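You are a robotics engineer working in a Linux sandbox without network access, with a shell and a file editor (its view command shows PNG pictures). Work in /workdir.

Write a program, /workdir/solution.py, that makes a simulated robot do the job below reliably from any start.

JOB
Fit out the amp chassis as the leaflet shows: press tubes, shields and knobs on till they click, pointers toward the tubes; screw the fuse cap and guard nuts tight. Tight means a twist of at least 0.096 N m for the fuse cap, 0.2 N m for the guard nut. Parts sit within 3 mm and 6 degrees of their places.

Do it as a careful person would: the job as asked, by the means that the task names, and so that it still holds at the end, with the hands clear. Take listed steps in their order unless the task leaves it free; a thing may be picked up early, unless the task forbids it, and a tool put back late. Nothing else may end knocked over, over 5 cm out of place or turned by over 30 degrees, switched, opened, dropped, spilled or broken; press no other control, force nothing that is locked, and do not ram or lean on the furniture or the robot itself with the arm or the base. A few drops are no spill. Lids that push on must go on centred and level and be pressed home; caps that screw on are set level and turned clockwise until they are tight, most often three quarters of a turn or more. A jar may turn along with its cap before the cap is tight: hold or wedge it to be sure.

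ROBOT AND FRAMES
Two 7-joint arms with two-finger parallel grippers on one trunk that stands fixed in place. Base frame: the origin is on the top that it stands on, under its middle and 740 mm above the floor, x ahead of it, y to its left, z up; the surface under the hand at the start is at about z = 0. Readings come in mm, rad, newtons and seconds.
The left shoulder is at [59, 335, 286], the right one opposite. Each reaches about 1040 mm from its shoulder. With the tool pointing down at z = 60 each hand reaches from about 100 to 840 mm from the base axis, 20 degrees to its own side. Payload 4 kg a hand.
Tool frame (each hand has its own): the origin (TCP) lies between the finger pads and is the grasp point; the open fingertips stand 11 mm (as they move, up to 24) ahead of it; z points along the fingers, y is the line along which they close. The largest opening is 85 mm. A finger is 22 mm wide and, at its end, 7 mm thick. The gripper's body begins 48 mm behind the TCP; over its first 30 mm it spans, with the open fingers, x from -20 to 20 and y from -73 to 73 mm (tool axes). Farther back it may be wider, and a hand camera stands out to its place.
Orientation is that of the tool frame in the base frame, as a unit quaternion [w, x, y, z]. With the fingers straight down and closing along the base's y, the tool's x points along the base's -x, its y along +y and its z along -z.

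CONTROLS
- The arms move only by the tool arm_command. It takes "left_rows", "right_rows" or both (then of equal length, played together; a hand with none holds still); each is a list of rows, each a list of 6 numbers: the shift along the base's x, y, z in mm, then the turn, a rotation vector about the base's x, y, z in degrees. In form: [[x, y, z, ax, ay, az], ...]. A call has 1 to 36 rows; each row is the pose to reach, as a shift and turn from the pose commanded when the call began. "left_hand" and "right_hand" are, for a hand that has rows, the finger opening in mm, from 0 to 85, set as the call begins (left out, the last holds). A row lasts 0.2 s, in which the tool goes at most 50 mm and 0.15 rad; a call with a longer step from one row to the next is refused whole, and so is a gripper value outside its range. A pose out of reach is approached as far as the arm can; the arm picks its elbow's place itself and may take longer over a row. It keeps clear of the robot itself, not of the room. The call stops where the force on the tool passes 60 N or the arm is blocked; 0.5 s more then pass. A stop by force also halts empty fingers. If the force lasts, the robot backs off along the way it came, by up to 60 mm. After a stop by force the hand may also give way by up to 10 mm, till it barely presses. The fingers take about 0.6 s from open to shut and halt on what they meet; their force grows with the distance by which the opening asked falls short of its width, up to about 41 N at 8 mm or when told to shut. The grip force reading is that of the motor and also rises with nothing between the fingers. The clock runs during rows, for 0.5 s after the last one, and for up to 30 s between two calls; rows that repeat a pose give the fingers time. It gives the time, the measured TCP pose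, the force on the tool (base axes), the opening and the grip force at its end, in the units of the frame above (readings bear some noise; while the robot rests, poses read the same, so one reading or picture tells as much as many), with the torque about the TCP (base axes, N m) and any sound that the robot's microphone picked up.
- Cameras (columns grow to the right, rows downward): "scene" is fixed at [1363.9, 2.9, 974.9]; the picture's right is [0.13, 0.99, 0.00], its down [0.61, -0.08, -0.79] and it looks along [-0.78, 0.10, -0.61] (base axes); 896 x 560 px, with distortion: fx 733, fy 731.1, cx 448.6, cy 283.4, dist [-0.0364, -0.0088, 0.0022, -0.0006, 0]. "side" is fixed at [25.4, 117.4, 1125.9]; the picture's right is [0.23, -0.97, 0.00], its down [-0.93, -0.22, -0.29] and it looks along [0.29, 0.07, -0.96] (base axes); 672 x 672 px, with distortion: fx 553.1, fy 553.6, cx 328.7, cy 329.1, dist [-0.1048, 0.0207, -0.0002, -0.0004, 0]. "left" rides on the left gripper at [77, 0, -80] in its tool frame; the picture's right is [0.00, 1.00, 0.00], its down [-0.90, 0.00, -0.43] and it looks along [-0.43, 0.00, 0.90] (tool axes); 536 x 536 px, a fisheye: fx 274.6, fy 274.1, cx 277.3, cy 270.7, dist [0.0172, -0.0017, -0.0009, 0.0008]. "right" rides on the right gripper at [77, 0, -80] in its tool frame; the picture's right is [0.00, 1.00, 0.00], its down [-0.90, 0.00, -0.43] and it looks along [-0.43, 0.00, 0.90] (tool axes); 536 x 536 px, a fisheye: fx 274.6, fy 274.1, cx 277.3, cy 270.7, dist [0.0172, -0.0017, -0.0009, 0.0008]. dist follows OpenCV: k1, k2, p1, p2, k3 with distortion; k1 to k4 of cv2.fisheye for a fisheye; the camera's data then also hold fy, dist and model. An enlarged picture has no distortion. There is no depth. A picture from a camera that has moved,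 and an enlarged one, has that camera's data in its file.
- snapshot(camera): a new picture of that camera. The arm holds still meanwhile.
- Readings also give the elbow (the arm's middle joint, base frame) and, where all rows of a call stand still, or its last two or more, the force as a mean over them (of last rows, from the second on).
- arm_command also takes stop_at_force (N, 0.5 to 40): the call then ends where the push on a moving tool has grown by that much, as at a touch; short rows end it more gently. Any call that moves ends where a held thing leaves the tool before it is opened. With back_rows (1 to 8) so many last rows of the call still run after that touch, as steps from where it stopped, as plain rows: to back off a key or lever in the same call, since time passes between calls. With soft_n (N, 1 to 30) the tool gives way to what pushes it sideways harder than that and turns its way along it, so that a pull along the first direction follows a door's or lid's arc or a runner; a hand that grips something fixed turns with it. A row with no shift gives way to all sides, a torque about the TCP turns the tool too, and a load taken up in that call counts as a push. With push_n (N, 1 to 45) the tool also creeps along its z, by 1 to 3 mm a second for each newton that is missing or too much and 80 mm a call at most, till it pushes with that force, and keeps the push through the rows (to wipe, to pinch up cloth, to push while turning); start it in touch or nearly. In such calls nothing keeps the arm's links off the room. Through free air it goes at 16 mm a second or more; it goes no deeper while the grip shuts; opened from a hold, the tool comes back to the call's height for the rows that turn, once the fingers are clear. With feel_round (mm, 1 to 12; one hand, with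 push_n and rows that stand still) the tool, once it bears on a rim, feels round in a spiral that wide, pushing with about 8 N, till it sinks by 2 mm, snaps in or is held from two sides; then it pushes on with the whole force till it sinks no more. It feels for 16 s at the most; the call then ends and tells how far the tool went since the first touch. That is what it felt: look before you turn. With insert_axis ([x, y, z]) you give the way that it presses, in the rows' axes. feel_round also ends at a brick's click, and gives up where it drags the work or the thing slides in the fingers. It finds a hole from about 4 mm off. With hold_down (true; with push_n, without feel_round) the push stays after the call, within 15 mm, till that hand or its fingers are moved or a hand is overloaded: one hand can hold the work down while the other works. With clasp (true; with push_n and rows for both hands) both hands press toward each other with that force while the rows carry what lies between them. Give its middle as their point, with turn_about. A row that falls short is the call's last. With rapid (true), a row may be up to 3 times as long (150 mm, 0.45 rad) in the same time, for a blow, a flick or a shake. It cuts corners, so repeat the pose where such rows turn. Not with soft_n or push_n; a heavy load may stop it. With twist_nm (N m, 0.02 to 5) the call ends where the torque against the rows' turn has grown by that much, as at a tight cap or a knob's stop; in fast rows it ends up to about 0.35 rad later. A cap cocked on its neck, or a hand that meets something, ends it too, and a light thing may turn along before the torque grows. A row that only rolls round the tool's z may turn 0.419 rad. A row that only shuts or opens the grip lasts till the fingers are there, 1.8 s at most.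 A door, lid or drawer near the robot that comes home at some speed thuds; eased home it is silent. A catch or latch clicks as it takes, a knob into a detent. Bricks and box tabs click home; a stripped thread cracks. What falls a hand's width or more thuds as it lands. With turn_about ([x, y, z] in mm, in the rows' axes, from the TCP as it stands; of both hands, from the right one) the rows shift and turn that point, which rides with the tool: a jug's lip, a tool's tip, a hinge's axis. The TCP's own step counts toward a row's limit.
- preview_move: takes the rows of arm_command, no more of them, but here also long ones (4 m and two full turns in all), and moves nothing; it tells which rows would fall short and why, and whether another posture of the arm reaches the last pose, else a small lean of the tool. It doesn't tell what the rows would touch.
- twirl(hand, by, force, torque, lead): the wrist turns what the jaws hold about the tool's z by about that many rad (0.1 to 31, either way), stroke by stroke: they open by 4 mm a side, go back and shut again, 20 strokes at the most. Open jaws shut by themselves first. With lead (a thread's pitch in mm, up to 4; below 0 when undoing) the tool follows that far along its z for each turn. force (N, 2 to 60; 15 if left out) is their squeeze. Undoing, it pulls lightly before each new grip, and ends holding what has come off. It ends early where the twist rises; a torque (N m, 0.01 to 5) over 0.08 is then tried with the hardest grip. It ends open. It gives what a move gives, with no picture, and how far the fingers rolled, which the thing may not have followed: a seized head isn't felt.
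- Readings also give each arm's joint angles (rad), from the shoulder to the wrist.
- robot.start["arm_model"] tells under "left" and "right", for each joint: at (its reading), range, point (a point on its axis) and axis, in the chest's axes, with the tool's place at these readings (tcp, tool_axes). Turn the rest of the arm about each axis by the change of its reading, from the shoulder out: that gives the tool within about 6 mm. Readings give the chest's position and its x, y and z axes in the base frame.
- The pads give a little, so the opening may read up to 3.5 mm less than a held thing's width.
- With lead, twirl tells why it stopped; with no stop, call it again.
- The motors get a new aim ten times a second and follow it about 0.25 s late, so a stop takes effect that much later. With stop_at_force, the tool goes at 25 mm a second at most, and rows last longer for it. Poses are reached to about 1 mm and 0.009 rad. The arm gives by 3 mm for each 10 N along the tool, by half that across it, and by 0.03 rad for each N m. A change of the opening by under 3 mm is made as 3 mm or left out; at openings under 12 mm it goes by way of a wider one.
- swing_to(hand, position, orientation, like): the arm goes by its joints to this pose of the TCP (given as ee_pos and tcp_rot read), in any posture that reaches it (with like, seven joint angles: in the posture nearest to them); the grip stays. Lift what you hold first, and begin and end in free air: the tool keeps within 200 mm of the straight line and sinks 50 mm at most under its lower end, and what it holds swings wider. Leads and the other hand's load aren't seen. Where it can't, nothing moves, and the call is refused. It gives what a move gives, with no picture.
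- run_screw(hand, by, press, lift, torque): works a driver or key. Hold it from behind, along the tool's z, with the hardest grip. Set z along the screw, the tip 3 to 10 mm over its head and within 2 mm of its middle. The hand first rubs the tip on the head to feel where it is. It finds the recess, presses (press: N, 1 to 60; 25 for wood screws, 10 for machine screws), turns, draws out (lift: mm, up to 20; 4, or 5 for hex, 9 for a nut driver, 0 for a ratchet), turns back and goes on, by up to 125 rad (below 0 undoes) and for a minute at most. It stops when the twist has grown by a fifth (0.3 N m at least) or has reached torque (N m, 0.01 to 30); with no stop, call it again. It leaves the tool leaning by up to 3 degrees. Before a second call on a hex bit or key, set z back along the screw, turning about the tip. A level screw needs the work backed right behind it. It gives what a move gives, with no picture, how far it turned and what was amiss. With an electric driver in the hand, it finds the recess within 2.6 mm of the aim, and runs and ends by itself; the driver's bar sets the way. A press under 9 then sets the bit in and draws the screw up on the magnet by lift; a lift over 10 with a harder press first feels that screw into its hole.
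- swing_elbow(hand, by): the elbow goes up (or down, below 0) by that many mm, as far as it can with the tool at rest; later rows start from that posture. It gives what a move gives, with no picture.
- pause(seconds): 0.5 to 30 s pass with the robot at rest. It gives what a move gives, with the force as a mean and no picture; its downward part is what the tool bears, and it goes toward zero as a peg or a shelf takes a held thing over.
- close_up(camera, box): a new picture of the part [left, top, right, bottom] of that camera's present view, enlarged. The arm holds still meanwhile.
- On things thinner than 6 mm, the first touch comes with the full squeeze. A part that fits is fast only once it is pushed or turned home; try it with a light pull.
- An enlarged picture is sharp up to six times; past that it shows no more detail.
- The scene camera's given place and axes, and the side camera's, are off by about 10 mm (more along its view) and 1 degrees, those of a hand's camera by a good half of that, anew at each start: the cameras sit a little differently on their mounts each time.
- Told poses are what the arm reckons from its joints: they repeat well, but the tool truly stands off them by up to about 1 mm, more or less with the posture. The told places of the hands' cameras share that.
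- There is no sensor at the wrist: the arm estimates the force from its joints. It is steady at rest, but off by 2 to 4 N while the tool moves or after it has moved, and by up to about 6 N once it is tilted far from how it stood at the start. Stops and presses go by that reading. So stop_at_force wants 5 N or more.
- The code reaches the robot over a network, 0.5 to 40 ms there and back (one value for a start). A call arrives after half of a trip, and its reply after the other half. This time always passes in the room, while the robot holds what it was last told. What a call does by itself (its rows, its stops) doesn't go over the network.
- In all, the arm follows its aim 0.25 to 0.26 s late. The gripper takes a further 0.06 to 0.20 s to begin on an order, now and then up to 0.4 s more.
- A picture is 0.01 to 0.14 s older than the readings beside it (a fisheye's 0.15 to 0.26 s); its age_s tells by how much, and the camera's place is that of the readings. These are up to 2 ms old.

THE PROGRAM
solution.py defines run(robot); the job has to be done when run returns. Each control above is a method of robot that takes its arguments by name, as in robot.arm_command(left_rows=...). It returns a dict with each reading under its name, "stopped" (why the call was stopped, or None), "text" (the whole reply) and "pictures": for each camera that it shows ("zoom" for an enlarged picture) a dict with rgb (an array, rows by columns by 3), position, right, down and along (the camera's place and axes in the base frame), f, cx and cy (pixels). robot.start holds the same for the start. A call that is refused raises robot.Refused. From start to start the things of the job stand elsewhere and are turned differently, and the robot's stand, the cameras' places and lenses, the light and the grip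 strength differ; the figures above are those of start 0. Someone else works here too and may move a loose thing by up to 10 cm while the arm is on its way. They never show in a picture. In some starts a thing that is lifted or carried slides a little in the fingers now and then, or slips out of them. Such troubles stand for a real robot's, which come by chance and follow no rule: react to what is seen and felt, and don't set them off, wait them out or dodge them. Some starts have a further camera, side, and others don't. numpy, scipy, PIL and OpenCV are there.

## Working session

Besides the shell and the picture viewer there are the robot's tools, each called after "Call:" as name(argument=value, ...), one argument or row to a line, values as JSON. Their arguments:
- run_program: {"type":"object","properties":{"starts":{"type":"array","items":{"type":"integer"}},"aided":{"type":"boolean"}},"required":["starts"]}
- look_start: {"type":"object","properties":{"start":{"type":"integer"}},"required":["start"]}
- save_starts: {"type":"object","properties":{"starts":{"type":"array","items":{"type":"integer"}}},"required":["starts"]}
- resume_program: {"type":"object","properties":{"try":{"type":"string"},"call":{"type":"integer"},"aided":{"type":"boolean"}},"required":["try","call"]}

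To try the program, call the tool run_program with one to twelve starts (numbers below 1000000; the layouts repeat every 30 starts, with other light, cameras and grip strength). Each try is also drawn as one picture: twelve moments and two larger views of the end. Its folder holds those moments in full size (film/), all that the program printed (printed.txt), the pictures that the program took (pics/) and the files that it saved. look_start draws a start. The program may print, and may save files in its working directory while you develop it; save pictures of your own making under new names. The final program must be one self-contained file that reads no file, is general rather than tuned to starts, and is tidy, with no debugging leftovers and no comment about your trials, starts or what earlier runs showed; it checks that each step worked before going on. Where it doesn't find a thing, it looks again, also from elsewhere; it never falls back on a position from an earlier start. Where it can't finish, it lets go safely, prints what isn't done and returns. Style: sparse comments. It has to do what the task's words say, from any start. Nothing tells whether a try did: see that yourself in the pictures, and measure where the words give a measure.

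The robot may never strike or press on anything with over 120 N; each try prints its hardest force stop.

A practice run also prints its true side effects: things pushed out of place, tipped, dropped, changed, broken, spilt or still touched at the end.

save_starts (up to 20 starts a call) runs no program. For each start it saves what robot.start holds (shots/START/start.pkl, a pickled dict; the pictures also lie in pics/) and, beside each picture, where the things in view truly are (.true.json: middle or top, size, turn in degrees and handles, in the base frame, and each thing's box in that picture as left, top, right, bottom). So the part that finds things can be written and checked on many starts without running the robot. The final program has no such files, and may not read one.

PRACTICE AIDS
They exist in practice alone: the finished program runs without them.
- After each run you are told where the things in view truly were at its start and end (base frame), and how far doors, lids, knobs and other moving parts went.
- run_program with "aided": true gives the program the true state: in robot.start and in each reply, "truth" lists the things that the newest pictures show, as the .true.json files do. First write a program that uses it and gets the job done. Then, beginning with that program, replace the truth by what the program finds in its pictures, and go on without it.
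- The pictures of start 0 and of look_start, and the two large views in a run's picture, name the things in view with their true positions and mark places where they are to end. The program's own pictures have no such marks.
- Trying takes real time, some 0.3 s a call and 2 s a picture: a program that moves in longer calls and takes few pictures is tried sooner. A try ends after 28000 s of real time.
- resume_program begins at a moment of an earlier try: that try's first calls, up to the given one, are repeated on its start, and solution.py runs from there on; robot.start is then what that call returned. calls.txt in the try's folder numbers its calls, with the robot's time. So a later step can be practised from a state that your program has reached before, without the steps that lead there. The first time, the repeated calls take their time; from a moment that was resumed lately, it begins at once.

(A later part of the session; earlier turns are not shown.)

```bash
cd /workdir; cat dev/p4_arm.py
```

```text
# ---------------------------------------------------------------- arms

class Arm:
    """One arm with its gripper and camera: readings, moves, and ways that keep clear of the things."""

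    def __init__(self, cell, name):
        self.cell, self.name = cell, name
        self.side = 1 if name == "left" else -1
        self.kin = Kinematics(cell.now["arm_model"][name], vec(*cell.now["chest position"]))
        self.lens = {k: cell.now["pictures"][name][k] for k in ("f", "cx", "cy")}
        self.mount, self.offsets, self.shift = MOUNT, [], np.zeros(3)
        self.held = self.in_hand = self.gripped = None
        self.ordered, self.misses = self.told, 0
        x, y, z = self.kin.shoulder
        self.column = Thing("column", frame((x, y, 0)), [post(0, z - 100, 50), post(z - 100, z + 45, 62)])
        Q = self.kin.postures(frame((130, 700 * self.side, 400), turn(UP, 90 * self.side) @ DOWN), (-20, 20))[0]
        self.parked = min(Q, key=lambda q: self.kin.forward(q)[0][3, 0] - 100 * q[1] + norm(q - self.q))

    def read(self, key):
        return np.array(self.cell.now[self.name + "_" + key], float)

    @property
    def told(self):
        w, *xyz = self.read("tcp_rot")
        return frame(self.read("ee_pos"), Rotation.from_quat([*xyz, w]).as_matrix())

    @property
    def bias(self):
        return self.shift + (np.mean(self.offsets, 0) if self.offsets else 0)

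    @property
    def pose(self):
        return shifted(self.told, self.bias)

    @property
    def aim(self):
        return shifted(self.ordered, self.bias)

    @property
    def q(self):
        return self.read("joint angles")

    @property
    def width(self):
        return float(self.read("width"))

    @property
    def load(self):
        return self.pose @ self.in_hand

    def balls(self):
        rows = hand_balls(round(min(self.width, 85)))
        if self.held:
            P = apply(self.in_hand, self.held.skin())
            rows = np.vstack([rows, np.column_stack([P, np.zeros(len(P))])])
        return rows[:, :3], rows[:, 3]

    def as_things(self, q):
        P, _, R = self.kin.forward(q)
        links = [Thing("link", axis_frame(a, b - a), [post(-25, norm(b - a) + 50, 52)])
                 for a, b in ((self.kin.shoulder, P[3]), (P[3], P[5]))]
        hand = [box(-53, 98, -46, 46, -170, -76), box(-20, 20, -75, 75, -110, 25), post(-360, -100, 52)]
        shoulder = [post(-self.kin.shoulder[2], -100, 58), post(-100, 45, 78)]
        return [*links, Thing("hand", frame(P[7], R), hand), Thing("shoulder", frame(self.kin.shoulder), shoulder)]

    @property
    def other(self):
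        return self.cell.arms[self.side > 0]

    def aside(self):
        return self.as_things(self.parked)

    def obstacles(self, skip=None):
        return self.cell.besides(skip) + self.other.as_things(self.other.q)

    def link_gap(self, Q, things):
        P = self.kin.forward(Q)[0]
        s = np.linspace(0, 1, 8)[:, None]
        wrist = P[..., 5:6, :] + (P[..., 7:, :] - P[..., 5:6, :]) * s[1:3]
        links = [P[..., 3:4, :] + (P[..., k:k + 1, :] - P[..., 3:4, :]) * part for k, part in ((1, s[:5]), (5, s))]
        things = [t for t in things if t is not self.column]
        return clearance(np.concatenate([*links, wrist], -2), vec(64, 60, 54, 50, 50, 64, 60, 54, 48, 45, 45, 50, 54, 48, 44), things, 40)

    def gap(self, Q, things):
        """The least gap between the arm with its load and the things, for each posture."""
        (P, _, R), (B, radii) = self.kin.forward(Q), self.balls()
        return np.minimum(clearance(B @ R.swapaxes(-1, -2) + P[..., 7:, :], radii, things), self.link_gap(Q, things))

    def posture(self, poses, things, near=None):
        """The best posture at the first pose from which the tool can go on through the others, and its cost."""
        Q, swing = self.kin.postures(poses[0])
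        if not len(Q) or not self.kin.spans(np.array(poses)).all():
            return None, np.inf
        slack, ok, follow = self.kin.slack(Q), np.ones(len(Q), bool), Q
        for T in poses[1:]:
            follow, reached = self.kin.track(follow, T)
            slack, ok = np.minimum(slack, self.kin.slack(follow)), ok & reached
        ok &= (slack > 0.1) & (Q[:, 1] > -0.5)
        if ok.any():
            ok[ok] = np.minimum(self.link_gap(Q[ok], things), self.link_gap(follow[ok], things)) > 12
        if not ok.any():
            return None, np.inf
        away = np.abs(Q - (self.q if near is None else near))
        cost = 0.6 * swing + (0.25 if near is None else 0.5) * away.max(1) + 0.08 * away.sum(1) + 3 * np.maximum(0, 0.4 - slack)
        best = np.where(ok, cost, np.inf).argmin()
        return self.kin.track(Q[best], poses[0])[0], cost[best]

    def route(self, goal):
        """Postures, joined by straight lines in the joints, that lead to the goal, or None; trees grow from both ends."""
        things, ends, rng = self.obstacles(), np.array([self.q, goal]), self.cell.rng
        tight = self.gap(ends, things)

        def advance(a, b):
            Q = np.linspace(a, b, int(np.abs(b - a).sum() / 0.05) + 2)
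            need = np.minimum((tight - 2 + 25 * np.abs(Q[:, None] - ends).sum(2)).min(1), 20)
            for k in range(1, len(Q), 24):
                blocked = self.gap(Q[k:k + 24], things) < need[k:k + 24]
                if blocked.any():
                    return Q[max(k + blocked.argmax() - 4, 0)]
            return b

        def moved(q, shift):
            P, _, R = self.kin.forward(q)
            for s in (0.33, 0.67, 1):
                q = self.kin.track(q, frame(P[7] + shift * s, R))[0]
            return q

        trees = [[[q]] for q in ends]
        for k in range(600):
            own, other = trees[k % 2], trees[1 - k % 2]
            if k < 9:
                aim = moved(own[0][0], UP * (0, 60, 130, 220, 300)[(k + 1) // 2])
            elif k % 3 == 0:
                aim = moved(own[rng.integers(len(own))][-1], rng.normal((0, 0, 80), 80))
            else:
                aim = ends[0] + rng.random(7) * (ends[1] - ends[0]) + rng.normal(size=7) * min(k / 100, 1.5)
            aim = np.clip(aim, np.maximum(self.kin.low + 0.1, (-9, -0.6, -9, 0.5, -9, -9, -9)), self.kin.high - 0.1)
            way = min(own, key=lambda way: norm(way[-1] - aim))
            own.append(way := [*way, advance(way[-1], aim)])
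            back = min(other, key=lambda back: norm(back[-1] - way[-1]))
            other.append(back := [*back, advance(back[-1], way[-1])])
            if back[-1] is way[-1]:
                way, short = (way + back[-2::-1])[::-1 if k % 2 else 1], [0]
                while (i := short[-1]) < len(way) - 1:
                    short.append(next(j for j in range(len(way) - 1, i, -1) if j == i + 1 or advance(way[i], way[j]) is way[j]))
                return [way[i] for i in short[1:]]
        return None

    def reach(self, goal):
        """Go to a posture by a free way, found anew whenever the arm strays from it; whether the arm got there."""
        P, _, R = self.kin.forward(goal)
        for _ in range(4):
            if not (way := self.route(goal)):
                break
            all(self.swing(q) for q in way)
            now, _, turned = self.kin.forward(self.q)
            if (norm(now - P)[[3, 7]] < (90, 12)).all() and norm(rotvec(R.T @ turned)) < 0.1:
                return True
        return False

    def travel(self, goal):
        if goal is None or not self.reach(goal):
            raise Trouble(f"the {self.name} arm does not get there")

    def swing(self, goal):
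        """Go straight by the joints, in as few calls as the robot takes; whether they end at the goal."""
        start, reply = self.q, None
        if np.abs(goal - start).max() < 0.01:
            return True
        P, _, R = self.kin.forward(np.linspace(start, goal, 13))
        path, end = P[:, 7], frame(P[-1, 7] - self.bias, R[-1])
        if norm(path - np.linspace(path[0], path[-1], 13)).max() < 160 and path[:, 2].min() > path[::12, 2].min() - 35:
            *xyz, w = Rotation.from_matrix(R[-1]).as_quat()
            with contextlib.suppress(Trouble):
                reply = self.cell.call("swing_to", hand=self.name, position=end[:3, 3].tolist(), orientation=[w, *xyz], like=goal.tolist())
        if reply:
            self.moved(reply, end)
        elif np.abs(goal - start).max() > 0.15:
            return self.swing((start + goal) / 2) and self.swing(goal)
        else:
            self.line(shifted(end, self.bias))
        return np.abs(goal - self.q).max() < 0.3 and norm(self.pose[:3, 3] - path[-1]) < 12

    def moved(self, reply, end):
        """Note the pose that the arm is now told to hold, and see that its load is still there."""
        off = norm(end[:3, 3] - self.told[:3, 3]) - 3 - norm(self.read("force"))
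        self.ordered = self.told if reply["stopped"] or off > 0 else end
        if self.held and (self.width < self.gripped - 3 or "left the tool" in reply["text"]):
            self.cell.lost, self.held = Thing(self.held.kind, self.load), None
            raise Trouble(f"the {self.cell.lost.kind} slipped out of the fingers")

    def through(self, poses, width=None, **options):
        """Move the tool through poses, one to a row; with a width, the fingers go there first. Whether it was stopped."""
        now = self.aim
        rows = [np.r_[T[:3, 3] - now[:3, 3], np.degrees(rotvec(T[:3, :3] @ now[:3, :3].T))].tolist() for T in poses]
        if width is not None:
            rows, options[self.name + "_hand"] = [[0] * 6] * 3 * bool(rows) + (rows or [[0] * 6]), float(np.clip(width, 0, 85))
        reply = self.cell.call("arm_command", **{self.name + "_rows": rows}, **options)
        self.moved(reply, self.told if "push_n" in options else shifted([now, *poses][-1], -self.bias))
        return bool(reply["stopped"])

    def line(self, T, step=40, **options):
        now = self.aim
        n = min(int(max(norm(T[:3, 3] - now[:3, 3]) / step, norm(rotvec(T[:3, :3] @ now[:3, :3].T)) / 0.14)) + 1, 33)
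        return self.through([blend(now, T, (k + 1) / n) for k in range(n)], **options)

    def grip(self, width):
        if abs(width - self.width) > 2:
            self.through([], width)

    def sink(self, tool):
        """Go down toward a pose till the tool or its load touches something; how far above the pose it stays."""
        for _ in range(2):
            if self.pose[2, 3] - tool[2, 3] < 1 or not self.line(tool, step=2, stop_at_force=6):
                break
        return self.pose[2, 3] - tool[2, 3]

    def press(self, most):
        """Push straight down, harder and harder, till a click is heard; then ease off."""
        top, start = self.pose[2, 3], self.read("force")[2]
        for _ in range(int(most / 2.5)):
            if self.cell.clicked or self.read("force")[2] - start > most or self.pose[2, 3] < top - 7:
                break
            self.line(lifted(self.aim, -2.2), step=1.2)
        self.line(lifted(self.aim, self.pose[2, 3] - self.aim[2, 3]), step=5)

    def picture(self, target, half=135):
        """An enlarged picture round a point, half a box wide in the camera's pixels."""
        X = apply(inv(self.pose @ self.mount), target)
        middle = vec(self.lens["cx"], self.lens["cy"]) + self.lens["f"] * np.arctan2(norm(X[:2]), X[2]) * unit(X[:2])
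        u, v = np.clip(middle, half + 50, 486 - half).astype(int).tolist()
        shot = self.cell.call("close_up", camera=self.name, box=[u - half, v - half, u + half, v + half])["pictures"]["zoom"]
        axes = Rotation.from_matrix(np.column_stack([shot["right"], shot["down"], shot["along"]])).as_matrix()
        tool = frame(shot["position"], axes) @ inv(MOUNT)
        self.offsets = self.offsets[-30:] + [tool[:3, 3] - self.told[:3, 3]]
        return View(shot["rgb"], shot["f"], vec(shot["cx"], shot["cy"]), shifted(tool, self.shift), self.mount, X[2], self.width)

    def look(self, targets, distance, earlier=(), half=135):
        """Pictures of the points, each from a side unlike the ones before."""
        self.cell.make_way(self)
        views, things, (B, radii) = [], self.obstacles(), self.balls()
        choices = np.array(list(itertools.product(range(0, 360, 24), (-14, 2, 18), (0, 50, 120))), float)
        R = spin(2, np.radians(choices[:, 0])) @ spin(1, np.radians(choices[:, 1])) @ DOWN
        sight = R @ MOUNT[:3, :3] @ vec(0, np.sin(AIM), np.cos(AIM))
        for target in np.array(targets, float):
            eyes = target - sight * (distance + choices[:, 2:])
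            places = eyes - R @ MOUNT[:3, 3]
            others = [t for t in things if t.distance(target[None]) > 4]
            hidden = clearance(target - sight[:, None] * np.arange(20, 200, 12)[:, None], 0, others) < 5
            cost = choices[:, 2] / 70 + 4 * hidden + angle(R[:, :, 0], self.pose[:3, 0]) / 200
            for view in [*earlier, *views]:
                cost += 3 * np.exp(-(angle(eyes - target, view.eye - target) / 24) ** 2)
                cost += 0.4 * np.exp(-(angle(R[:, :, 0], view.tool[:3, 0]) / 40) ** 2)
            options = []
            for k in np.argsort(cost):
                if clearance((B @ R[k].T + places[k])[None], radii, things)[0] > 22:
                    q, effort = self.posture([frame(places[k], R[k])], things)
                    options += [(cost[k] + effort, q)] * (q is not None)
                if len(options) == 8:
                    break
            if any(self.reach(q) for _, q in sorted(options, key=lambda option: option[0])[:3]):
                views.append(self.picture(target, half))
        return views
```

```bash
cd /workdir; cat dev/p6_plan.py
```

```text
# ---------------------------------------------------------------- plans

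# In the leaflet's order: places on the chassis, then heights of the part's foot: when it is home, where it rests before
# it is pressed or screwed, where it may catch on a ledge, and from where it is lowered; last, the tool's greatest slant.
Seat = collections.namedtuple("Seat", "places home rest ledge over slant")
SEATS = {"power tube": Seat(OCTALS[1::-1], 55.5, 56.5, 66, 84, 62), "rectifier": Seat(OCTALS[2:], 55.5, 56.5, 66, 84, 62),
         "guard": Seat(OCTALS[1:2], 54.5, 54.5, 68, 175, 0), "guard nut": Seat(STUDS, 56.5, 62.5, 74, 90, 45),
         "preamp tube": Seat(COLLARS, 55.5, 56.5, 66, 88, 62), "shield": Seat(COLLARS, 55, 56, 70, 130, 62),
         "fuse": Seat([HOLDER], 63, 63, 72, 90, 62), "fuse cap": Seat([HOLDER], 68.5, 71.5, 77.5, 100, 52),
         "knob": Seat(SHAFTS, 58.5, 59.5, 69, 86, 30)}
THREADED, CLICKING, TIGHT = ("guard nut", "fuse cap"), ("power tube", "rectifier", "preamp tube", "shield", "knob"), 0.17

# Where the pads may close: lowest and highest point along the axis, width, cost, and turns about the axis.
BANDS = {"power tube": [(39, 80, 29.5, 0, [0]), (14, 36, 32.6, 1, [0])],
         "rectifier": [(52, 78, 37.6, 0, [0]), (14, 37, 32.6, 1, [0])],
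         "preamp tube": [(9, 47, 21, 0, [0])], "shield": [(16, 60, 31.5, 0, [0]), (1, 18, 32, 2, [0])],
         "guard nut": [(7, 13, 25, 0, [0]), (2, 9, 25, 2, [0])],
         "fuse cap": [(4, 23, 24.4, 0, [0])], "fuse": [(18, 32, 6, 0, [0])], "guard": [(99, 115, 46, 0, [90])],
         "knob": [(14, 21, 11.2, 0, [0, 180]), (2, 12, 23, 1, [0, 25, -25, 180, 155, 205]), (6, 21, 32, 3, [90, 270])]}

PLAY, SHAKY = 8, 10

# A hold is a part's pose in the tool frame.
Hold = collections.namedtuple("Hold", "pose width slant cost")
Grasp = collections.namedtuple("Grasp", "cost hold tool opening")
Plan = collections.namedtuple("Plan", "cost arm part grasp onward")


class Goal:
    """The poses of a part that will do, and how far it is lowered to them."""

    def __init__(self, poses, rise=30, slant=180, screwed=False):
        self.poses, self.rise, self.slant, self.screwed, self.ways = poses, rise, slant, screwed, {}

    def rolled(self, T, degrees):
        """The pose turned clockwise about the upright through the goal."""
        middle = self.poses[0, :3, 3]
        return frame(middle, turn(UP, -degrees)) @ frame(-middle) @ T


def backed(T, by):
    return T @ frame((0, 0, -by))


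def lifted(T, by):
    return frame((0, 0, by)) @ T


def tilt(T):
    return angle(T[..., :3, 2], -UP)


def spins(step):
    return np.array([flat_frame(0, 0, yaw) for yaw in range(0, 360, step)])


def symmetries(kind):
    return spins({"knob": 360, "guard": 180, "guard nut": 6}.get(kind, 15))


def hand_gap(poses, width, things):
    """The least gap between the gripper and the things, for each tool pose."""
    balls = hand_balls(round(min(width, 85)))
    return clearance(balls[:, :3] @ poses[..., :3, :3].swapaxes(-1, -2) + poses[..., None, :3, 3], balls[:, 3], things, 8)


@functools.cache
def holds(kind):
    """Ways to hold a part: by its sides, with the tool at a slant to its axis, or by its ends."""
    out, part = [], Thing(kind, np.eye(4))
    slants = [0] + [s * k for k in (15, 30, 38, 45, 52, 60, 75, 90, 110, 135, 150, 165) for s in (-1, 1)] * (kind != "guard")
    for low, high, width, extra, turns in BANDS[kind]:
        heights, end = np.linspace(low, high, 30), tip(width)
        levels = np.linspace(low + 4, high - 4, int((high - low) / 14) + 2 - (high - low < 11))
        for slant, depth, level, yaw in itertools.product(slants, (3.5, 7, 13), levels, turns):
            R = turn((0, 1, 0), slant) @ DOWN @ turn(UP, yaw)
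            # A squat part that is upside down is taken with the low corner of the pads.
            aside = -6 * np.sign(slant) * (kind in SMALL and abs(slant) > 140)
            T = frame(vec(aside, 0, end - depth) - R @ (3 * (kind == "knob" and yaw % 180 == 90), 0, level), R)
            x, _, z = apply(T, heights[:, None] * UP).T
            touch = heights[(np.abs(x) < 10) & (z < end - 1.5) & (z > end - 36)]
            if len(touch) and np.ptp(touch) > min(11, 0.55 * (high - low)):
                short = 1 - min(1, np.ptp(touch) / min(24, high - low))
                uneven = abs(touch.mean() - part.high[2] * 0.6) / 40 + min(abs(slant), 30) / (15 if kind in SMALL else 60)
                out.append(Hold(T, width, abs(slant), extra + 2 * short + uneven))
    for side, level in itertools.product((-1, 1), (29, 26, 22)) if kind == "fuse" else ():
        R = turn((0, 1, 0), 60 * side) @ DOWN
        out.append(Hold(frame(vec(-11 * side, 0, tip(6)) - R @ (1.9 * side, 0, level), R), 6, 60, 9 - level / 8))
    if part.high[2] < 70:
        for depth, aside, yaw in itertools.product((4, 8, 14), (0, -4, 4, -8, 8), range(0, 360, 45) if kind == "knob" else (0, 7.5)):
            R = turn((1, 0, 0), 90) @ turn(UP, yaw)
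            T = frame(vec(aside, 0, tip(part.high[2]) - depth) - R @ part.middle, R)
            out.append(Hold(T, part.high[2], 180, 2.5 + abs(aside) / 6 + 3 / depth + SHAKY * (kind == "preamp tube")))
    return [hold for hold in out if hand_gap(inv(hold.pose)[None], hold.width + 1, [part])[0] > -1.2]


def grasps(part, things, shaky=False):
    """Tool poses that hold the part and keep clear of the things, the best first."""
    pose = part.pose if part.kind in ("knob", "guard") else axis_frame(part.pose[:3, 3], part.axis)
    turned, out = pose @ symmetries(part.kind), []
    for width, group in itertools.groupby((h for h in holds(part.kind) if shaky or h.cost < SHAKY), lambda hold: hold.width):
        group = list(group)
        T = turned @ np.array([inv(hold.pose) for hold in group])[:, None]
        which, _ = keep = np.nonzero((tilt(T) < 57) & (np.abs(T[..., 2, 1]) < 0.55) & (backed(T, -tip(width))[..., 2, 3] > 1))
        T = T[keep]
        shut = hand_gap(T, width, things)
        which, T, shut = which[shut > 1], T[shut > 1], shut[shut > 1]
        for margin, extra in ((14, 0), (6, 0.8)):
            gap = np.minimum(shut, hand_gap(T, width + margin, things))
            cost = extra + 0.5 * np.maximum(0, 4 - gap) + 2 * np.abs(T[:, 2, 1]) + tilt(T) / 80
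            out += [Grasp(c + group[k].cost, group[k], t, width + margin) for c, k, t, g in zip(cost, which, T, gap) if g > 1]
            which, T, shut = which[gap < 3], T[gap < 3], shut[gap < 3]
    return sorted(out, key=lambda grasp: grasp.cost)


def picking(arm, grasp, things, onward=None):
    """The posture from which the arm makes the grasp, best near the one that it goes on to, and its cost."""
    T = grasp.tool
    q, cost = arm.posture([backed(T, 60), T, lifted(T, 70)], things, onward)
    for move, width in ((backed, grasp.opening), (lifted, grasp.hold.width)):
        if q is None or hand_gap(np.array([move(T, by) for by in (6, 15, 30, 45, 60)]), width, things).min() < 0.8:
            return None, np.inf
    return q, cost


def placing(arm, hold, goal, things, least=1.5):
    """The cost, tool pose and first posture with which the arm best lowers a held part to the goal and lets go."""
    T = goal.poses @ inv(hold.pose)
    cost = tilt(T) / 80 + angle(goal.poses[:, :3, 2], goal.poses[0, :3, 2]) / 10
    room = np.where((tilt(T) < 68) & arm.kin.spans(T), 8.0, -9)
    moves = [(lifted, goal.rise * k / 4, 0) for k in range(5)] + [(backed, by, PLAY) for by in (0, 12, 25, 60)]
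    for move, by, wider in moves + [(goal.rolled, by, PLAY) for by in (20, -20)] * goal.screwed:
        if (ok := room > least).any():
            room[ok] = np.minimum(room[ok], hand_gap(move(T[ok], by), hold.width + wider, things))
    cost, options = cost + 0.3 * (8 - room), []
    for k in [k for k in np.argsort(cost) if room[k] > least][:24]:
        after = [goal.rolled(T[k], by) for by in (25, 0, -25)] if goal.screwed else [backed(T[k], 60)]
        q, effort = arm.posture([lifted(T[k], goal.rise), T[k], *after], things)
        options.append((cost[k] + effort, T[k], q))
    return min(options, key=lambda option: option[0], default=(np.inf, None, None))


def best_plan(arms, part, options, goal, things, enough=12):
    """The arm and the grasp that best take the part to the goal, or None."""
    plans, tries = [], collections.Counter()
    for grasp, arm in itertools.product(options, arms):
        hold, key = grasp.hold, (arm, id(grasp.hold))
        if hold.slant > goal.slant or tries[key] > 24 or goal.ways.get(key, [0])[0] == np.inf or not arm.kin.spans(grasp.tool):
            continue
        if tilt(goal.poses @ inv(hold.pose)).min() > 68:
            continue
        tries[key] += 1
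        around = things + arm.other.aside
        if picking(arm, grasp, around)[1] < np.inf:
            cost, _, onward = goal.ways[key] = goal.ways.get(key) or placing(arm, hold, goal, around)
            if cost < np.inf:
                cost += picking(arm, grasp, around, onward)[1]
                plans.append(Plan(grasp.cost + 0.6 * cost + 0.8 * arm.misses, arm, part, grasp, onward))
        if len(plans) == enough or tries.total() > (120 if plans else 800):
            break
    return min(plans, key=lambda plan: plan.cost, default=None)


def free_spots(near, radius, arms, things):
    """Flat and open places on the table or the felt: some near a point, then some within easy reach of both arms."""
    x, y = next(t for t in things if t.kind == "chassis").pose[:2, 3]
    P = np.array(list(itertools.product(np.arange(130, x + 260, 20), np.arange(y - 480, y + 481, 20), (0, 8))))
    probe = np.vstack([ring(radius * s, 12) for s in (0.3, 0.65, 1)])
    for height, wanted in ((3, 1), (-1.5, -1)):
        gap = np.min([t.distance(P[:, None] + probe + height * UP, 5) for t in things], 0)
        P = P[(wanted * gap > 1).all(1)]
    room = np.min([t.distance(P + 110 * UP, 120) for t in things], 0)
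    strain = np.array([np.maximum(0, np.abs(norm(P - arm.kin.shoulder * (1, 1, 0)) - 440) - 130) / 40 for arm in arms])
    spots = []
    for cost, count in ((norm(P - near) / 150 + strain.min(0), 3), (norm(P - near) / 400 + 2 * strain.max(0), 6)):
        for p in P[np.argsort(cost - room / 20)]:
            spots += [p] * (len(spots) < count and all(norm(p - other) > 90 for other in spots))
    return spots


def rests(part, arms, things):
    """Goals for putting a part down: standing if it can stand, else lying, best with its top toward a shoulder."""
    length, radius = part.high[2], part.high[1]
    spots = free_spots(part.middle, max(length / 2, radius) + 22, arms, things)
    # A squat part rights itself when it is let go at a lean.
    leans = [frame((0, 0, up), turn(axis, lean)) for lean, up in ((20, 4.5), (35, 14)) for axis in ring(1, 8)] * (part.kind in SMALL)
    if part.kind in STANDING:
        yield from (Goal(np.vstack([frame(p) @ spins(15) @ lean for lean in (np.eye(4), *leans)])) for p in spots)
    for aside, (x, y, z) in itertools.product((0, 50, -50, 100, -100), spots * (part.kind != "guard")):
        heading = np.degrees(np.arctan2(335 * np.sign(y) - y, 59 - x)) + aside
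        lying = flat_frame(x, y, heading, z) @ frame((-length / 2, 0, radius), turn((0, 1, 0), 90)) @ spins(15)
        yield Goal(np.vstack([lying, lifted(lying, 9 if part.kind in SMALL else 3)]))


def as_it_is(part, arms, things):
    """Goals for putting a part down the way up that it is."""
    lowest = apply(part.pose, part.skin())[:, 2].min()
    spots = free_spots(part.middle, max(part.high[2] / 2, part.high[1]) + 22, arms, things)
    return (Goal(frame(p) @ spins(15) @ shifted(part.pose, -vec(*part.middle[:2], lowest))) for p in spots)


def pushes(part, way, length):
    """First tool poses and strokes with which shut fingers move the part: from behind, or rolling it by its top."""
    skin, across = apply(part.pose, part.skin()), np.cross(UP, way)
    rear = skin[skin @ way < (skin @ way).min() + 4].mean(0)
    rear += way * ((skin - rear) @ way).min()
    leans = (0, 14, -14, 28, -28)
    for lean, pitch, aside, yaw in itertools.product(leans, leans, (0, 5, -5, 10, -10), (0, 90, 180, 270)):
        room = 17 if yaw % 180 else 14
        point = vec(*rear[:2], max(rear[2] - 5, 3) + np.hypot(lean, pitch) / 5) - room * way + aside * across
        T = tool_frame(point, turn(way, lean) @ turn(across, pitch) @ -UP, turn(UP, yaw) @ way)
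        yield abs(aside) / 4 + np.hypot(lean, pitch) / 24, backed(T, tip(0)), way * (length + room - 11), False
    if length < 20 and abs(part.axis[2]) < 0.2 and abs(part.axis @ way) < 0.3:
        for lean, facing in itertools.product(leans, (1, -1)):
            T = tool_frame(part.middle + UP * (part.high[1] + 2.5 + abs(lean) / 8) - 8 * way, turn(way, lean) @ -UP, facing * across)
            yield 1.5 + abs(lean) / 24, backed(T, tip(0)), 2 * length * way, True


def best_push(arms, part, things, yielding, before):
    """An arm, its first posture, and a push that takes the part to where it can be grasped; longer after pushes before."""
    skin, firm = apply(part.pose, part.skin()), [t for t in things if t not in yielding]
    if clearance(np.array([[part.middle, part.pose[:3, 3]]]), 0, firm)[0] < -2.5:
        return None
    wall = min((t for t in firm if t.kind != "table"), key=lambda t: t.distance(skin).min())
    lines = [part.axis, np.cross(part.axis, UP)] if part.axis[2] < 0.5 else []
    lines += [w for w in wall.pose[:3, :2].T if all(4 < angle(w, line) < 176 for line in lines)]
    for length, line, sense in itertools.product(np.roll((15, 30, 50, 75, 105, 140, 180), -before), lines, (1, -1)):
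        way, steps = sense * unit(line * (1, 1, 0)), np.linspace(0, 1, length // 8 + 2)
        swept = skin + length * steps[:, None, None] * way
        hit = [t for t in things if t.distance(swept).min() < min(t.distance(skin).min(), 0) - 2]
        if any(t in firm for t in hit):
            continue
        costs, starts, strokes, rolls = map(np.array, zip(*pushes(part, way, length)))
        room = np.full(len(starts), 4.0)
        for by, s, near in [(by, 0, [part, *things]) for by in (0, 10, 25, 45)] + [(0, s, firm) for s in steps]:
            T = backed(starts, by)
            T[:, :3, 3] += s * strokes
            room[room > 1] = np.minimum(room[room > 1], hand_gap(T[room > 1], 0, near))
        order = [k for k in np.argsort(costs - room) if room[k] > 1][:40]
        staying = [t for t in things if t not in hit]
        after = grasps(Thing(part.kind, shifted(part.pose, length * way)), staying)[:60] if order else []
        if sum(picking(arm, grasp, staying + arm.other.aside)[1] < np.inf for grasp in after for arm in arms) < 4:
            continue
        for k, arm in itertools.product(order, arms):
            end = shifted(starts[k], strokes[k])
            q = arm.posture([backed(starts[k], 60), starts[k], end, backed(end, 60)], things + arm.other.aside)[0]
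            if q is not None:
                return arm, q, starts[k], strokes[k], rolls[k]
    return None
```

```bash
cd /workdir; cat dev/p7_job.py
```

```text
# ---------------------------------------------------------------- the cell

FIXTURES = ("tube tray", "parts tray", "cable tray", "bin", "leaflet")
PATIENCE = 1500


class Cell:
    """The robot's readings and what is known of the things round it."""

    def __init__(self, robot):
        self.robot, self.now, self.clicked = robot, dict(robot.start), False
        self.fixed = {kind: Thing(kind, np.eye(4)) for kind in ("table", "room", "trunk", "unseen")}
        self.loose, self.done, self.rested, self.rng = [], [], [], np.random.default_rng(0)
        self.lost, self.busy, self.failures, self.pushes = None, None, 0, 0
        self.arms = [Arm(self, name) for name in HANDS]

    def call(self, name, **arguments):
        try:
            reply = getattr(self.robot, name)(**arguments)
        except self.robot.Refused as refusal:
            raise Trouble(f"{name} was refused: {refusal}") from None
        self.now.update(reply)
        self.clicked |= bool(re.search("heard:.*(snap|click)", reply["text"]))
        return reply

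    @property
    def chassis(self):
        return self.fixed["chassis"]

    def seated(self, kind, place):
        return Thing(kind, self.chassis.pose @ frame((*place, SEATS[kind].home)))

    @property
    def things(self):
        return [*self.fixed.values(), *self.loose, *(arm.column for arm in self.arms), *(self.seated(*step) for step in self.done)]

    def besides(self, part):
        return [thing for thing in self.things if thing is not part]

    def make_way(self, arm):
        self.busy = arm
        for other in self.arms:
            if other is not arm and norm(other.q - other.parked) > 0.15:
                other.travel(other.parked)

    def arm_near(self, point):
        return self.arms[int(point[1] < 0)]

    def survey(self):
        """Find the chassis, set both cameras true by it, and find everything else."""
        arms, views = sorted(self.arms, key=lambda arm: abs(arm.pose[1, 3])), []
        for _ in range(3):
            views += arms[0].look([(290, y, 50) for y in (-110, 0, 110)], 370, views, 180)
            chassis = find_flat("chassis", views)
            if chassis and fit(chassis, views, FLAT, reaches=(25, 18, 12, 8, 5), arm=arms[0]).sureness > 0.3:
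                break
        else:
            raise Trouble("the chassis is not to be seen")
        self.fixed["chassis"], views = chassis, []
        for arm in arms:
            self.calibrate(arm, arm is arms[0])
            views += self.sweep(arm)
        for kind in FIXTURES:
            if not self.locate(kind, views):
                views += [view for arm in arms for view in self.sweep(arm, views)]
                self.locate(kind, views)
        del self.fixed["unseen"]
        self.take_in(views)

    def locate(self, kind, views):
        """Find a fixture; whether the views bear it out well."""
        others = [self.fixed[other] for other in ("chassis", *FIXTURES) if other in self.fixed and other != kind]
        if fixture := find_flat(kind, views, 0, others):
            self.fixed[kind] = fit(fixture, views, FLAT, reaches=(20, 12, 8, 5, 4))
        return fixture and fixture.sureness > 0.08

    def calibrate(self, arm, first):
        targets = apply(self.chassis.pose, [(0, 90, 60), (-40, 0, 60), (20, 90, 60), (-50, -70, 60)] * 2)
        seen = Thing("chassis", self.chassis.pose)
        fit(seen, arm.look(targets, 250), FLAT, reaches=(22, 16, 12, 8, 5, 4, 3, 3), arm=arm)
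        if first:
            self.chassis.pose = seen.pose
        arm.shift += self.chassis.pose[:3, 3] - seen.pose[:3, 3]

    def sweep(self, arm, earlier=(), distance=380):
        x, y = self.chassis.pose[:2, 3]
        places = [(-150, 60), (20, 20), (150, 150), (160, 330), (120, 480), (0, 500), (-160, 470), (0, 330), (-170, 250), (0, 230)]
        return arm.look([(max(x + a, 130), y + arm.side * b, 10) for a, b in places], distance, earlier, 180)

    def take_in(self, views, near=UP, radius=70):
        """Add what the views show to the loose parts, and forget what was known near a point."""
        seated, fixed, fresh = [self.seated(*step) for step in self.done], list(self.fixed.values()), []
        for part in sorted((p for kind in PARTS for p in find_parts(kind, views, fixed)), key=lambda part: -part.sureness):
            if clearance(part.middle[None, None], 0, fixed)[0] > -2 and not any(same_place(part, t) for t in seated + fresh):
                fresh.append(part)
        kept = [part for part in self.loose if norm(part.middle - near) > radius]
        self.loose = kept + [part for part in fresh if not any(same_place(part, t) for t in kept)]

    def inspect(self, point, distance=200, radius=70):
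        """Look at a point from three sides, and after failures from more."""
        views = self.arm_near(point).look([point] * (3 + min(self.failures, 2)), distance)
        self.take_in(views, point, radius * (len(views) > 1))
        return views

    def left(self, kind):
        return PARTS[kind] - sum(step[0] == kind for step in self.done)

    def likely(self, kind):
        """The loose parts of a kind, no more of them than there can be."""
        return sorted((part for part in self.loose if part.kind == kind), key=lambda part: -part.sureness)[:self.left(kind)]

    def seek(self, kind, near, wanted=1, sweeps=4):
        """Look about, first near a point, till so many loose parts of the kind are known."""
        arms, views = sorted(self.arms, key=lambda arm: arm is not self.arm_near(near)), []
        if len(self.likely(kind)) < wanted:
            self.inspect(near, 300)
        for distance, arm in list(itertools.product((380, 270), arms))[:sweeps]:
            if len(self.likely(kind)) < wanted:
                views += self.sweep(arm, views, distance)
                self.take_in(views[-20:], near, 0)
        return self.likely(kind)

    def find(self, kind):
        """A loose part of the kind, seen from close by; the uppermost comes first."""
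        where = self.chassis.middle
        for _ in range(4):
            if not (parts := self.seek(kind, where)):
                break
            guess = max(parts, key=lambda part: part.middle[2] + 30 * self.failures * self.rng.random())
            if part := self.closer(guess):
                return part
            where = guess.middle
        raise Trouble(f"no {kind} is to be found")

    def closer(self, part):
        self.inspect(part.middle, 300 if part.kind == "guard" else 200)
        least = max(SURE - 0.05 * self.failures, FAINT)
        seen = [p for p in self.loose if p.kind == part.kind and p.sureness > least and norm(p.middle - part.middle) < 50]
        return min(seen, key=lambda p: norm(p.middle - part.middle), default=None)

    def check_seat(self, home):
        """Look whether the chassis has moved, and what lies about a seat."""
        seen = fit(Thing("chassis", self.chassis.pose), self.inspect(home.middle, 250, 0), FLAT, reaches=(12, 8, 5, 4, 3))
        if seen.sureness > 0.4 and norm(apply(seen.pose @ inv(self.chassis.pose), home.middle) - home.middle) > 2:
            self.chassis.pose = seen.pose

    def in_seat(self, home):
        """The loose part, if any, that is in a seat or in the way to it."""
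        skin = apply(home.pose, home.skin())
        gaps = {part: part.distance(skin).min() for kind in PARTS for part in self.likely(kind) if part.middle[2] > DECK}
        return min((part for part in gaps if gaps[part] < 15), key=gaps.get, default=None)

    def grasps(self, part, shaky=False):
        """After failures the order is shuffled, so that another grasp gets its turn."""
        options = grasps(part, self.besides(part), shaky or self.failures > 1)
        luck = {id(grasp.hold): self.rng.normal(0, 0.5 * min(self.failures, 3)) for grasp in options}
        return sorted((grasp._replace(cost=grasp.cost + luck[id(grasp.hold)]) for grasp in options), key=lambda grasp: grasp.cost)


def same_place(a, b):
    if a.kind == b.kind == "guard":
        return True
    return min(a.distance(b.middle[None])[0], b.distance(a.middle[None])[0]) < 2


# ---------------------------------------------------------------- handling

def pick(cell, plan):
    arm, part, grasp, hold = plan.arm, plan.part, plan.grasp, plan.grasp.hold
    cell.make_way(arm)
    arm.grip(grasp.opening)
    arm.travel(picking(arm, grasp, arm.obstacles(part), plan.onward)[0])
    view = arm.picture(part.middle, {"guard": 180, **dict.fromkeys(SMALL, 80)}.get(part.kind, 130)).suited(part.kind)
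    seen = fit(Thing(part.kind, part.pose), [view], vec(0.3, 0.3, 0.01, 1e-4, 1e-4, 0.005), reaches=(5, 4, 3))
    if seen.sureness < FAINT and not cell.failures:
        raise Trouble(f"the {part.kind} is not where it was")
    tool = seen.pose @ inv(part.pose) @ grasp.tool if seen.sureness > SURE and norm(seen.middle - part.middle) < 6 else grasp.tool
    arm.line(backed(tool, 45))
    # A fuse that lies flat is so thin that the pads have to touch the ground.
    for _ in range(2):
        if not arm.line(lifted(tool, -1.5 * (part.kind == "fuse" and part.axis[2] < 0.5)), step=3, stop_at_force=7):
            break
    if reached := norm(arm.pose[:3, 3] - tool[:3, 3]) < 2.5:
        arm.grip(hold.width - 10)
    if not reached or not max(-5, -hold.width / 2) < arm.width - hold.width < 3.5:
        let_go(arm, grasp.opening)
        raise Trouble(f"the fingers missed the {part.kind}")
    cell.loose.remove(part)
    off, arm.held, arm.gripped = inv(arm.pose) @ tool, part, arm.width
    arm.in_hand = frame(off[:3, 3] * (1, 0, 1), turn(rotvec(off[:3, :3]) * (0, 1, 0))) @ hold.pose
    if arm.line(lifted(arm.aim, 70), step=5, stop_at_force=40 if part.kind == "knob" else 25):
        let_go(arm, grasp.opening)
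        raise Trouble(f"the {part.kind} does not come up")


def let_go(arm, opening=None):
    if arm.held:
        arm.held.pose = arm.load
        arm.cell.loose.append(arm.held)
    arm.held = None
    arm.grip(opening or arm.width + PLAY + 1)
    arm.line(backed(arm.aim, 60), step=10)


def bring(arm, goal):
    """Carry the held part to above the goal; the tool's pose at the goal."""
    _, tool, q = placing(arm, Hold(arm.in_hand, arm.gripped, 0, 0), goal, arm.obstacles(), 0.3)
    arm.travel(q)
    return tool


def put_down(arm, goal):
    tool = bring(arm, goal)
    arm.sink(lifted(tool, -hand_gap(tool[None], arm.width + PLAY, arm.cell.things)[0]))
    let_go(arm)


def push(cell, part, yielding=()):
    """Shove the part to where it can be grasped; whether there was a way."""
    if not (found := best_push(cell.arms, part, cell.besides(part), yielding, cell.pushes)):
        return False
    arm, q, start, stroke, rolls = found
    cell.pushes += 1
    cell.make_way(arm)
    arm.grip(0)
    arm.travel(q)
    arm.line(backed(start, 45))
    stopped = arm.line(lifted(start, -6 * rolls), step=3, stop_at_force=6)
    if rolls:
        arm.line(shifted(arm.aim, stroke), step=3, push_n=5)
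    elif not stopped:
        arm.line(shifted(start, stroke), step=4, stop_at_force=15)
    went = (arm.pose[:3, 3] - start[:3, 3]) * (1, 1, 0)
    part.pose = shifted(part.pose, went / (1 + rolls))
    arm.line(backed(shifted(arm.aim, -2 * (not rolls) * unit(stroke)), 60), step=10)
    if norm(went) < norm(stroke) / 2:
        raise Trouble(f"the {part.kind} does not give way")
    return True


def relocate(cell, part, goal=None, shaky=False):
    """Put the part somewhere else, best so that it can go on from there to the goal; whether there was a way."""
    things, options, ways = cell.besides(part), cell.grasps(part, shaky), []
    for rest in itertools.chain(rests(part, cell.arms, things), as_it_is(part, cell.arms, things)) if options else ():
        tried = any(norm(T - rest.poses[0]).max() < 0.5 for T in cell.rested)
        if not tried and (plan := best_plan(cell.arms, part, options, rest, things, 6)):
            ways.append((plan, rest))
            if goal is None or leads_on(cell, Thing(part.kind, rest.poses[0]), goal, things):
                del ways[:-1]
                break
    if ways:
        plan, rest = ways[0]
        pick(cell, plan)
        cell.rested.append(rest.poses[0])
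        put_down(plan.arm, rest)
    return bool(ways)


def make_room(cell, part, goal=None):
    """Move a part that cannot be taken as it lies, or else one of its neighbours."""
    if relocate(cell, part, goal) or push(cell, part) or relocate(cell, part, goal, True):
        return
    skin = apply(part.pose, part.skin())
    near = sorted((t for t in cell.loose if t is not part and t.distance(skin).min() < 70), key=lambda t: t.distance(skin).min())[:3]
    if any((seen := cell.closer(other)) and (relocate(cell, seen) or push(cell, seen)) for other in near):
        return
    if not any((seen := cell.closer(other)) and push(cell, seen, cell.loose) for other in [part, *near]):
        raise Trouble("there is no way to take the next part")


def leads_on(cell, part, goal, things):
    if part.axis[2] < 0.5 and goal.slant < 45:
        goal = next(rests(part, cell.arms, things))
    return best_plan(cell.arms, part, grasps(part, things), goal, things, 1)


def recover(cell):
    """After trouble, put down what a hand holds, and look for what has slipped out."""
    for arm in cell.arms:
        if part := arm.held:
            arm.line(lifted(arm.aim, 30), step=10, stop_at_force=15)
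            part.pose, hold = arm.load, Hold(arm.in_hand, arm.gripped, 0, 0)
            goals = itertools.chain(rests(part, cell.arms, cell.things), as_it_is(part, cell.arms, cell.things))
            if not (goal := next((goal for goal in goals if placing(arm, hold, goal, arm.obstacles())[0] < np.inf), None)):
                raise Trouble(f"there is no place to put the {part.kind} down")
            put_down(arm, goal)
    if part := cell.lost:
        cell.lost = None
        cell.seek(part.kind, part.middle * (1, 1, 0) + 40 * UP, cell.left(part.kind), 1)


# ---------------------------------------------------------------- fitting

def insert(cell, arm, kind, goal):
    """Lower the held part into its seat; where it catches on the rim, feel round for the hole."""
    seat = SEATS[kind]
    rest = lifted(bring(arm, goal), seat.rest - seat.home)
    cell.clicked, caught = False, (seat.ledge - seat.rest) / 2
    depth = 6 if kind == "guard nut" else 3
    if (high := arm.sink(lifted(rest, -depth)) - depth) > caught:
        arm.through([arm.aim] * 3, push_n=10, feel_round=4, insert_axis=[0, 0, -1])
        high = arm.sink(lifted(arm.aim, rest[2, 3] - depth - arm.aim[2, 3])) - depth
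    # A nut that is upside down goes too deep.
    if flipped := kind == "guard nut" and high < -2.5:
        arm.in_hand = arm.in_hand @ frame((0, 0, 17), DOWN)
    if flipped or high > caught:
        arm.line(lifted(rest, goal.rise), step=5, stop_at_force=15)
        raise Trouble(f"the {kind} does not go into its seat")


def come_over(cell, part, goal, level, width):
    """Bring the better hand to above a part in its seat; the arm, and the tool's pose with the fingertips at a level on the part."""
    things, plans = cell.besides(part), []
    for arm, slant in itertools.product(cell.arms, (0, 9, -9)):
        hold = Hold(frame((0, 0, tip(width)), turn((0, 1, 0), slant)) @ frame((0, 0, level), DOWN), width, 0, 0)
        cost, tool, q = placing(arm, hold, goal, things + arm.other.aside, 0.5)
        plans.append((cost + abs(slant) / 3 + arm.misses + norm(arm.pose[:3, 3] - part.middle) / 300, arm, tool, q))
    _, arm, tool, q = min(plans, key=lambda plan: plan[0])
    cell.make_way(arm)
    arm.grip(width and width + PLAY + 1)
    arm.travel(q)
    return arm, tool


def press_on_top(cell, part, home):
    arm, tool = come_over(cell, part, Goal(home.pose @ spins(15), 25), home.high[2] + 2, 0)
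    arm.sink(lifted(tool, -4))
    arm.press(46)
    arm.line(backed(arm.aim, 60))
    if not cell.clicked:
        raise Trouble(f"the {part.kind} does not click")


def screw(cell, part, home, fresh):
    """Run the part down stroke by stroke, the last ones slowly, till the pads keep slipping on it against a full twist."""
    seat, width = SEATS[part.kind], BANDS[part.kind][0][2]
    goal, opening, thread = Goal(home.pose @ spins(6), 35, screwed=True), width + PLAY + 1, 360 * (seat.rest - seat.home)
    arm, tool = come_over(cell, part, goal, 6.5, width)
    things, ends = arm.obstacles(part), []
    for way in (-5, 5):
        end, q = 3 * way, arm.kin.track(arm.q, tool)[0]
        while abs(end) < 75:
            q, reached = arm.kin.track(q, pose := goal.rolled(tool, end + way))
            if not (reached and arm.kin.spans(pose)) or arm.kin.slack(q) < 0.1 or hand_gap(pose[None], opening, things)[0] < 0.5:
                break
            end += way
        ends.append(end)

    def roll(start, end, step, jaws):
        arm.through([goal.rolled(tool, by) for by in np.linspace(start, end, int(abs(end - start) / step) + 2)[1:]], jaws)
        return arm.read("ft_torque")[2]

    (back, forth), at, turned, tight = ends, 0, 0, []
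    try:
        free = not arm.line(tool, step=4, stop_at_force=9)
        while free and turned < thread + 1080 and sum(tight[-4:]) < 3:
            roll(at, back, 8, opening)
            slow = turned + forth - back > fresh * (thread - 120)
            at = min(forth, back + 60) if slow else forth
            twist = roll(back, at, 2 if slow else 8, 0)
            turned, free = turned + at - back, abs(arm.width - width) < 4
            if slow:
                arm.grip(opening)
                tight.append(free and twist - arm.read("ft_torque")[2] > TIGHT)
    finally:
        let_go(arm, opening)
    if sum(tight[-4:]) < 3:
        raise Trouble(f"the {part.kind} does not get tight")


def sits(part, home):
    off = inv(home.pose) @ part.pose
    turned = part.kind == "knob" and abs(yaw_of(off)) > 5
    return norm(off[:2, 3]) < 3 and angle(off[:3, 2], UP) < 9 and -4 < off[2, 3] < 10 and not turned


def check_pointer(cell, part, home):
    """A knob clicks on whichever way it points."""
    views = [view.suited("knob") for view in cell.arm_near(home.middle).look([home.middle] * 3, 200)]
    guesses = [Thing("knob", T) for T in home.pose @ spins(30) if len(views) > 1]
    seen = max((fit(guess, views, vec(1, 1, 1, 0.01, 0.01, 1)) for guess in guesses), key=lambda guess: guess.sureness, default=None)
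    if seen and seen.sureness > SURE and not sits(seen, home):
        part.pose = seen.pose
        raise Trouble("the knob points the wrong way")


def install(cell, kind, place):
    """One attempt at a step: it ends with the step done, with a part moved to a better place, or in trouble."""
    if cell.failures:
        cell.check_seat(cell.seated(kind, place))
    seat, home = SEATS[kind], cell.seated(kind, place)
    goal, part = Goal(home.pose @ symmetries(kind), seat.over - seat.home, seat.slant), cell.in_seat(home)
    cell.clicked = False
    if fresh := not (part and part.kind == kind and kind in THREADED + CLICKING and sits(part, home) and cell.failures % 2):
        part = part and cell.closer(part) or cell.find(kind)
        if part.kind != kind:
            return make_room(cell, part)
        if cell.failures % 4 == 3 and push(cell, part):
            raise Trouble(f"the {kind} had to be moved")
        if not (plan := best_plan(cell.arms, part, cell.grasps(part), goal, cell.besides(part))):
            return make_room(cell, part, goal)
        pick(cell, plan)
        insert(cell, plan.arm, kind, goal)
        if kind in CLICKING:
            plan.arm.press(28)
        let_go(plan.arm)
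    if kind in THREADED:
        screw(cell, part, home, fresh)
    if kind in CLICKING and not cell.clicked:
        press_on_top(cell, part, home)
    if kind == "knob":
        check_pointer(cell, part, home)
    cell.loose.remove(part)
    cell.done.append((kind, place))


def carry_out(cell, step):
    """Attempt a step till it is done, within a limit of time."""
    start, cell.failures, cell.pushes, cell.rested = cell.now["t"], 0, 0, []
    for arm in cell.arms:
        arm.misses = 0
    for _ in range(14):
        if step in cell.done or cell.now["t"] > start + PATIENCE:
            break
        try:
            recover(cell)
            install(cell, *step)
        except Trouble as trouble:
            print(trouble)
            cell.failures += 1
            cell.busy.misses += 1
    return step in cell.done


def run(robot):
    cell = Cell(robot)
    steps = [(kind, place) for kind, seat in SEATS.items() for place in seat.places]
    try:
        cell.survey()
        all(carry_out(cell, step) for step in steps)
        recover(cell)
        cell.make_way(None)
    except Trouble as trouble:
        print(trouble)
    missing = [kind for kind, place in steps if (kind, place) not in cell.done]
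    print("Not done: " + ", ".join(missing) if missing else "All parts are fitted.")
```

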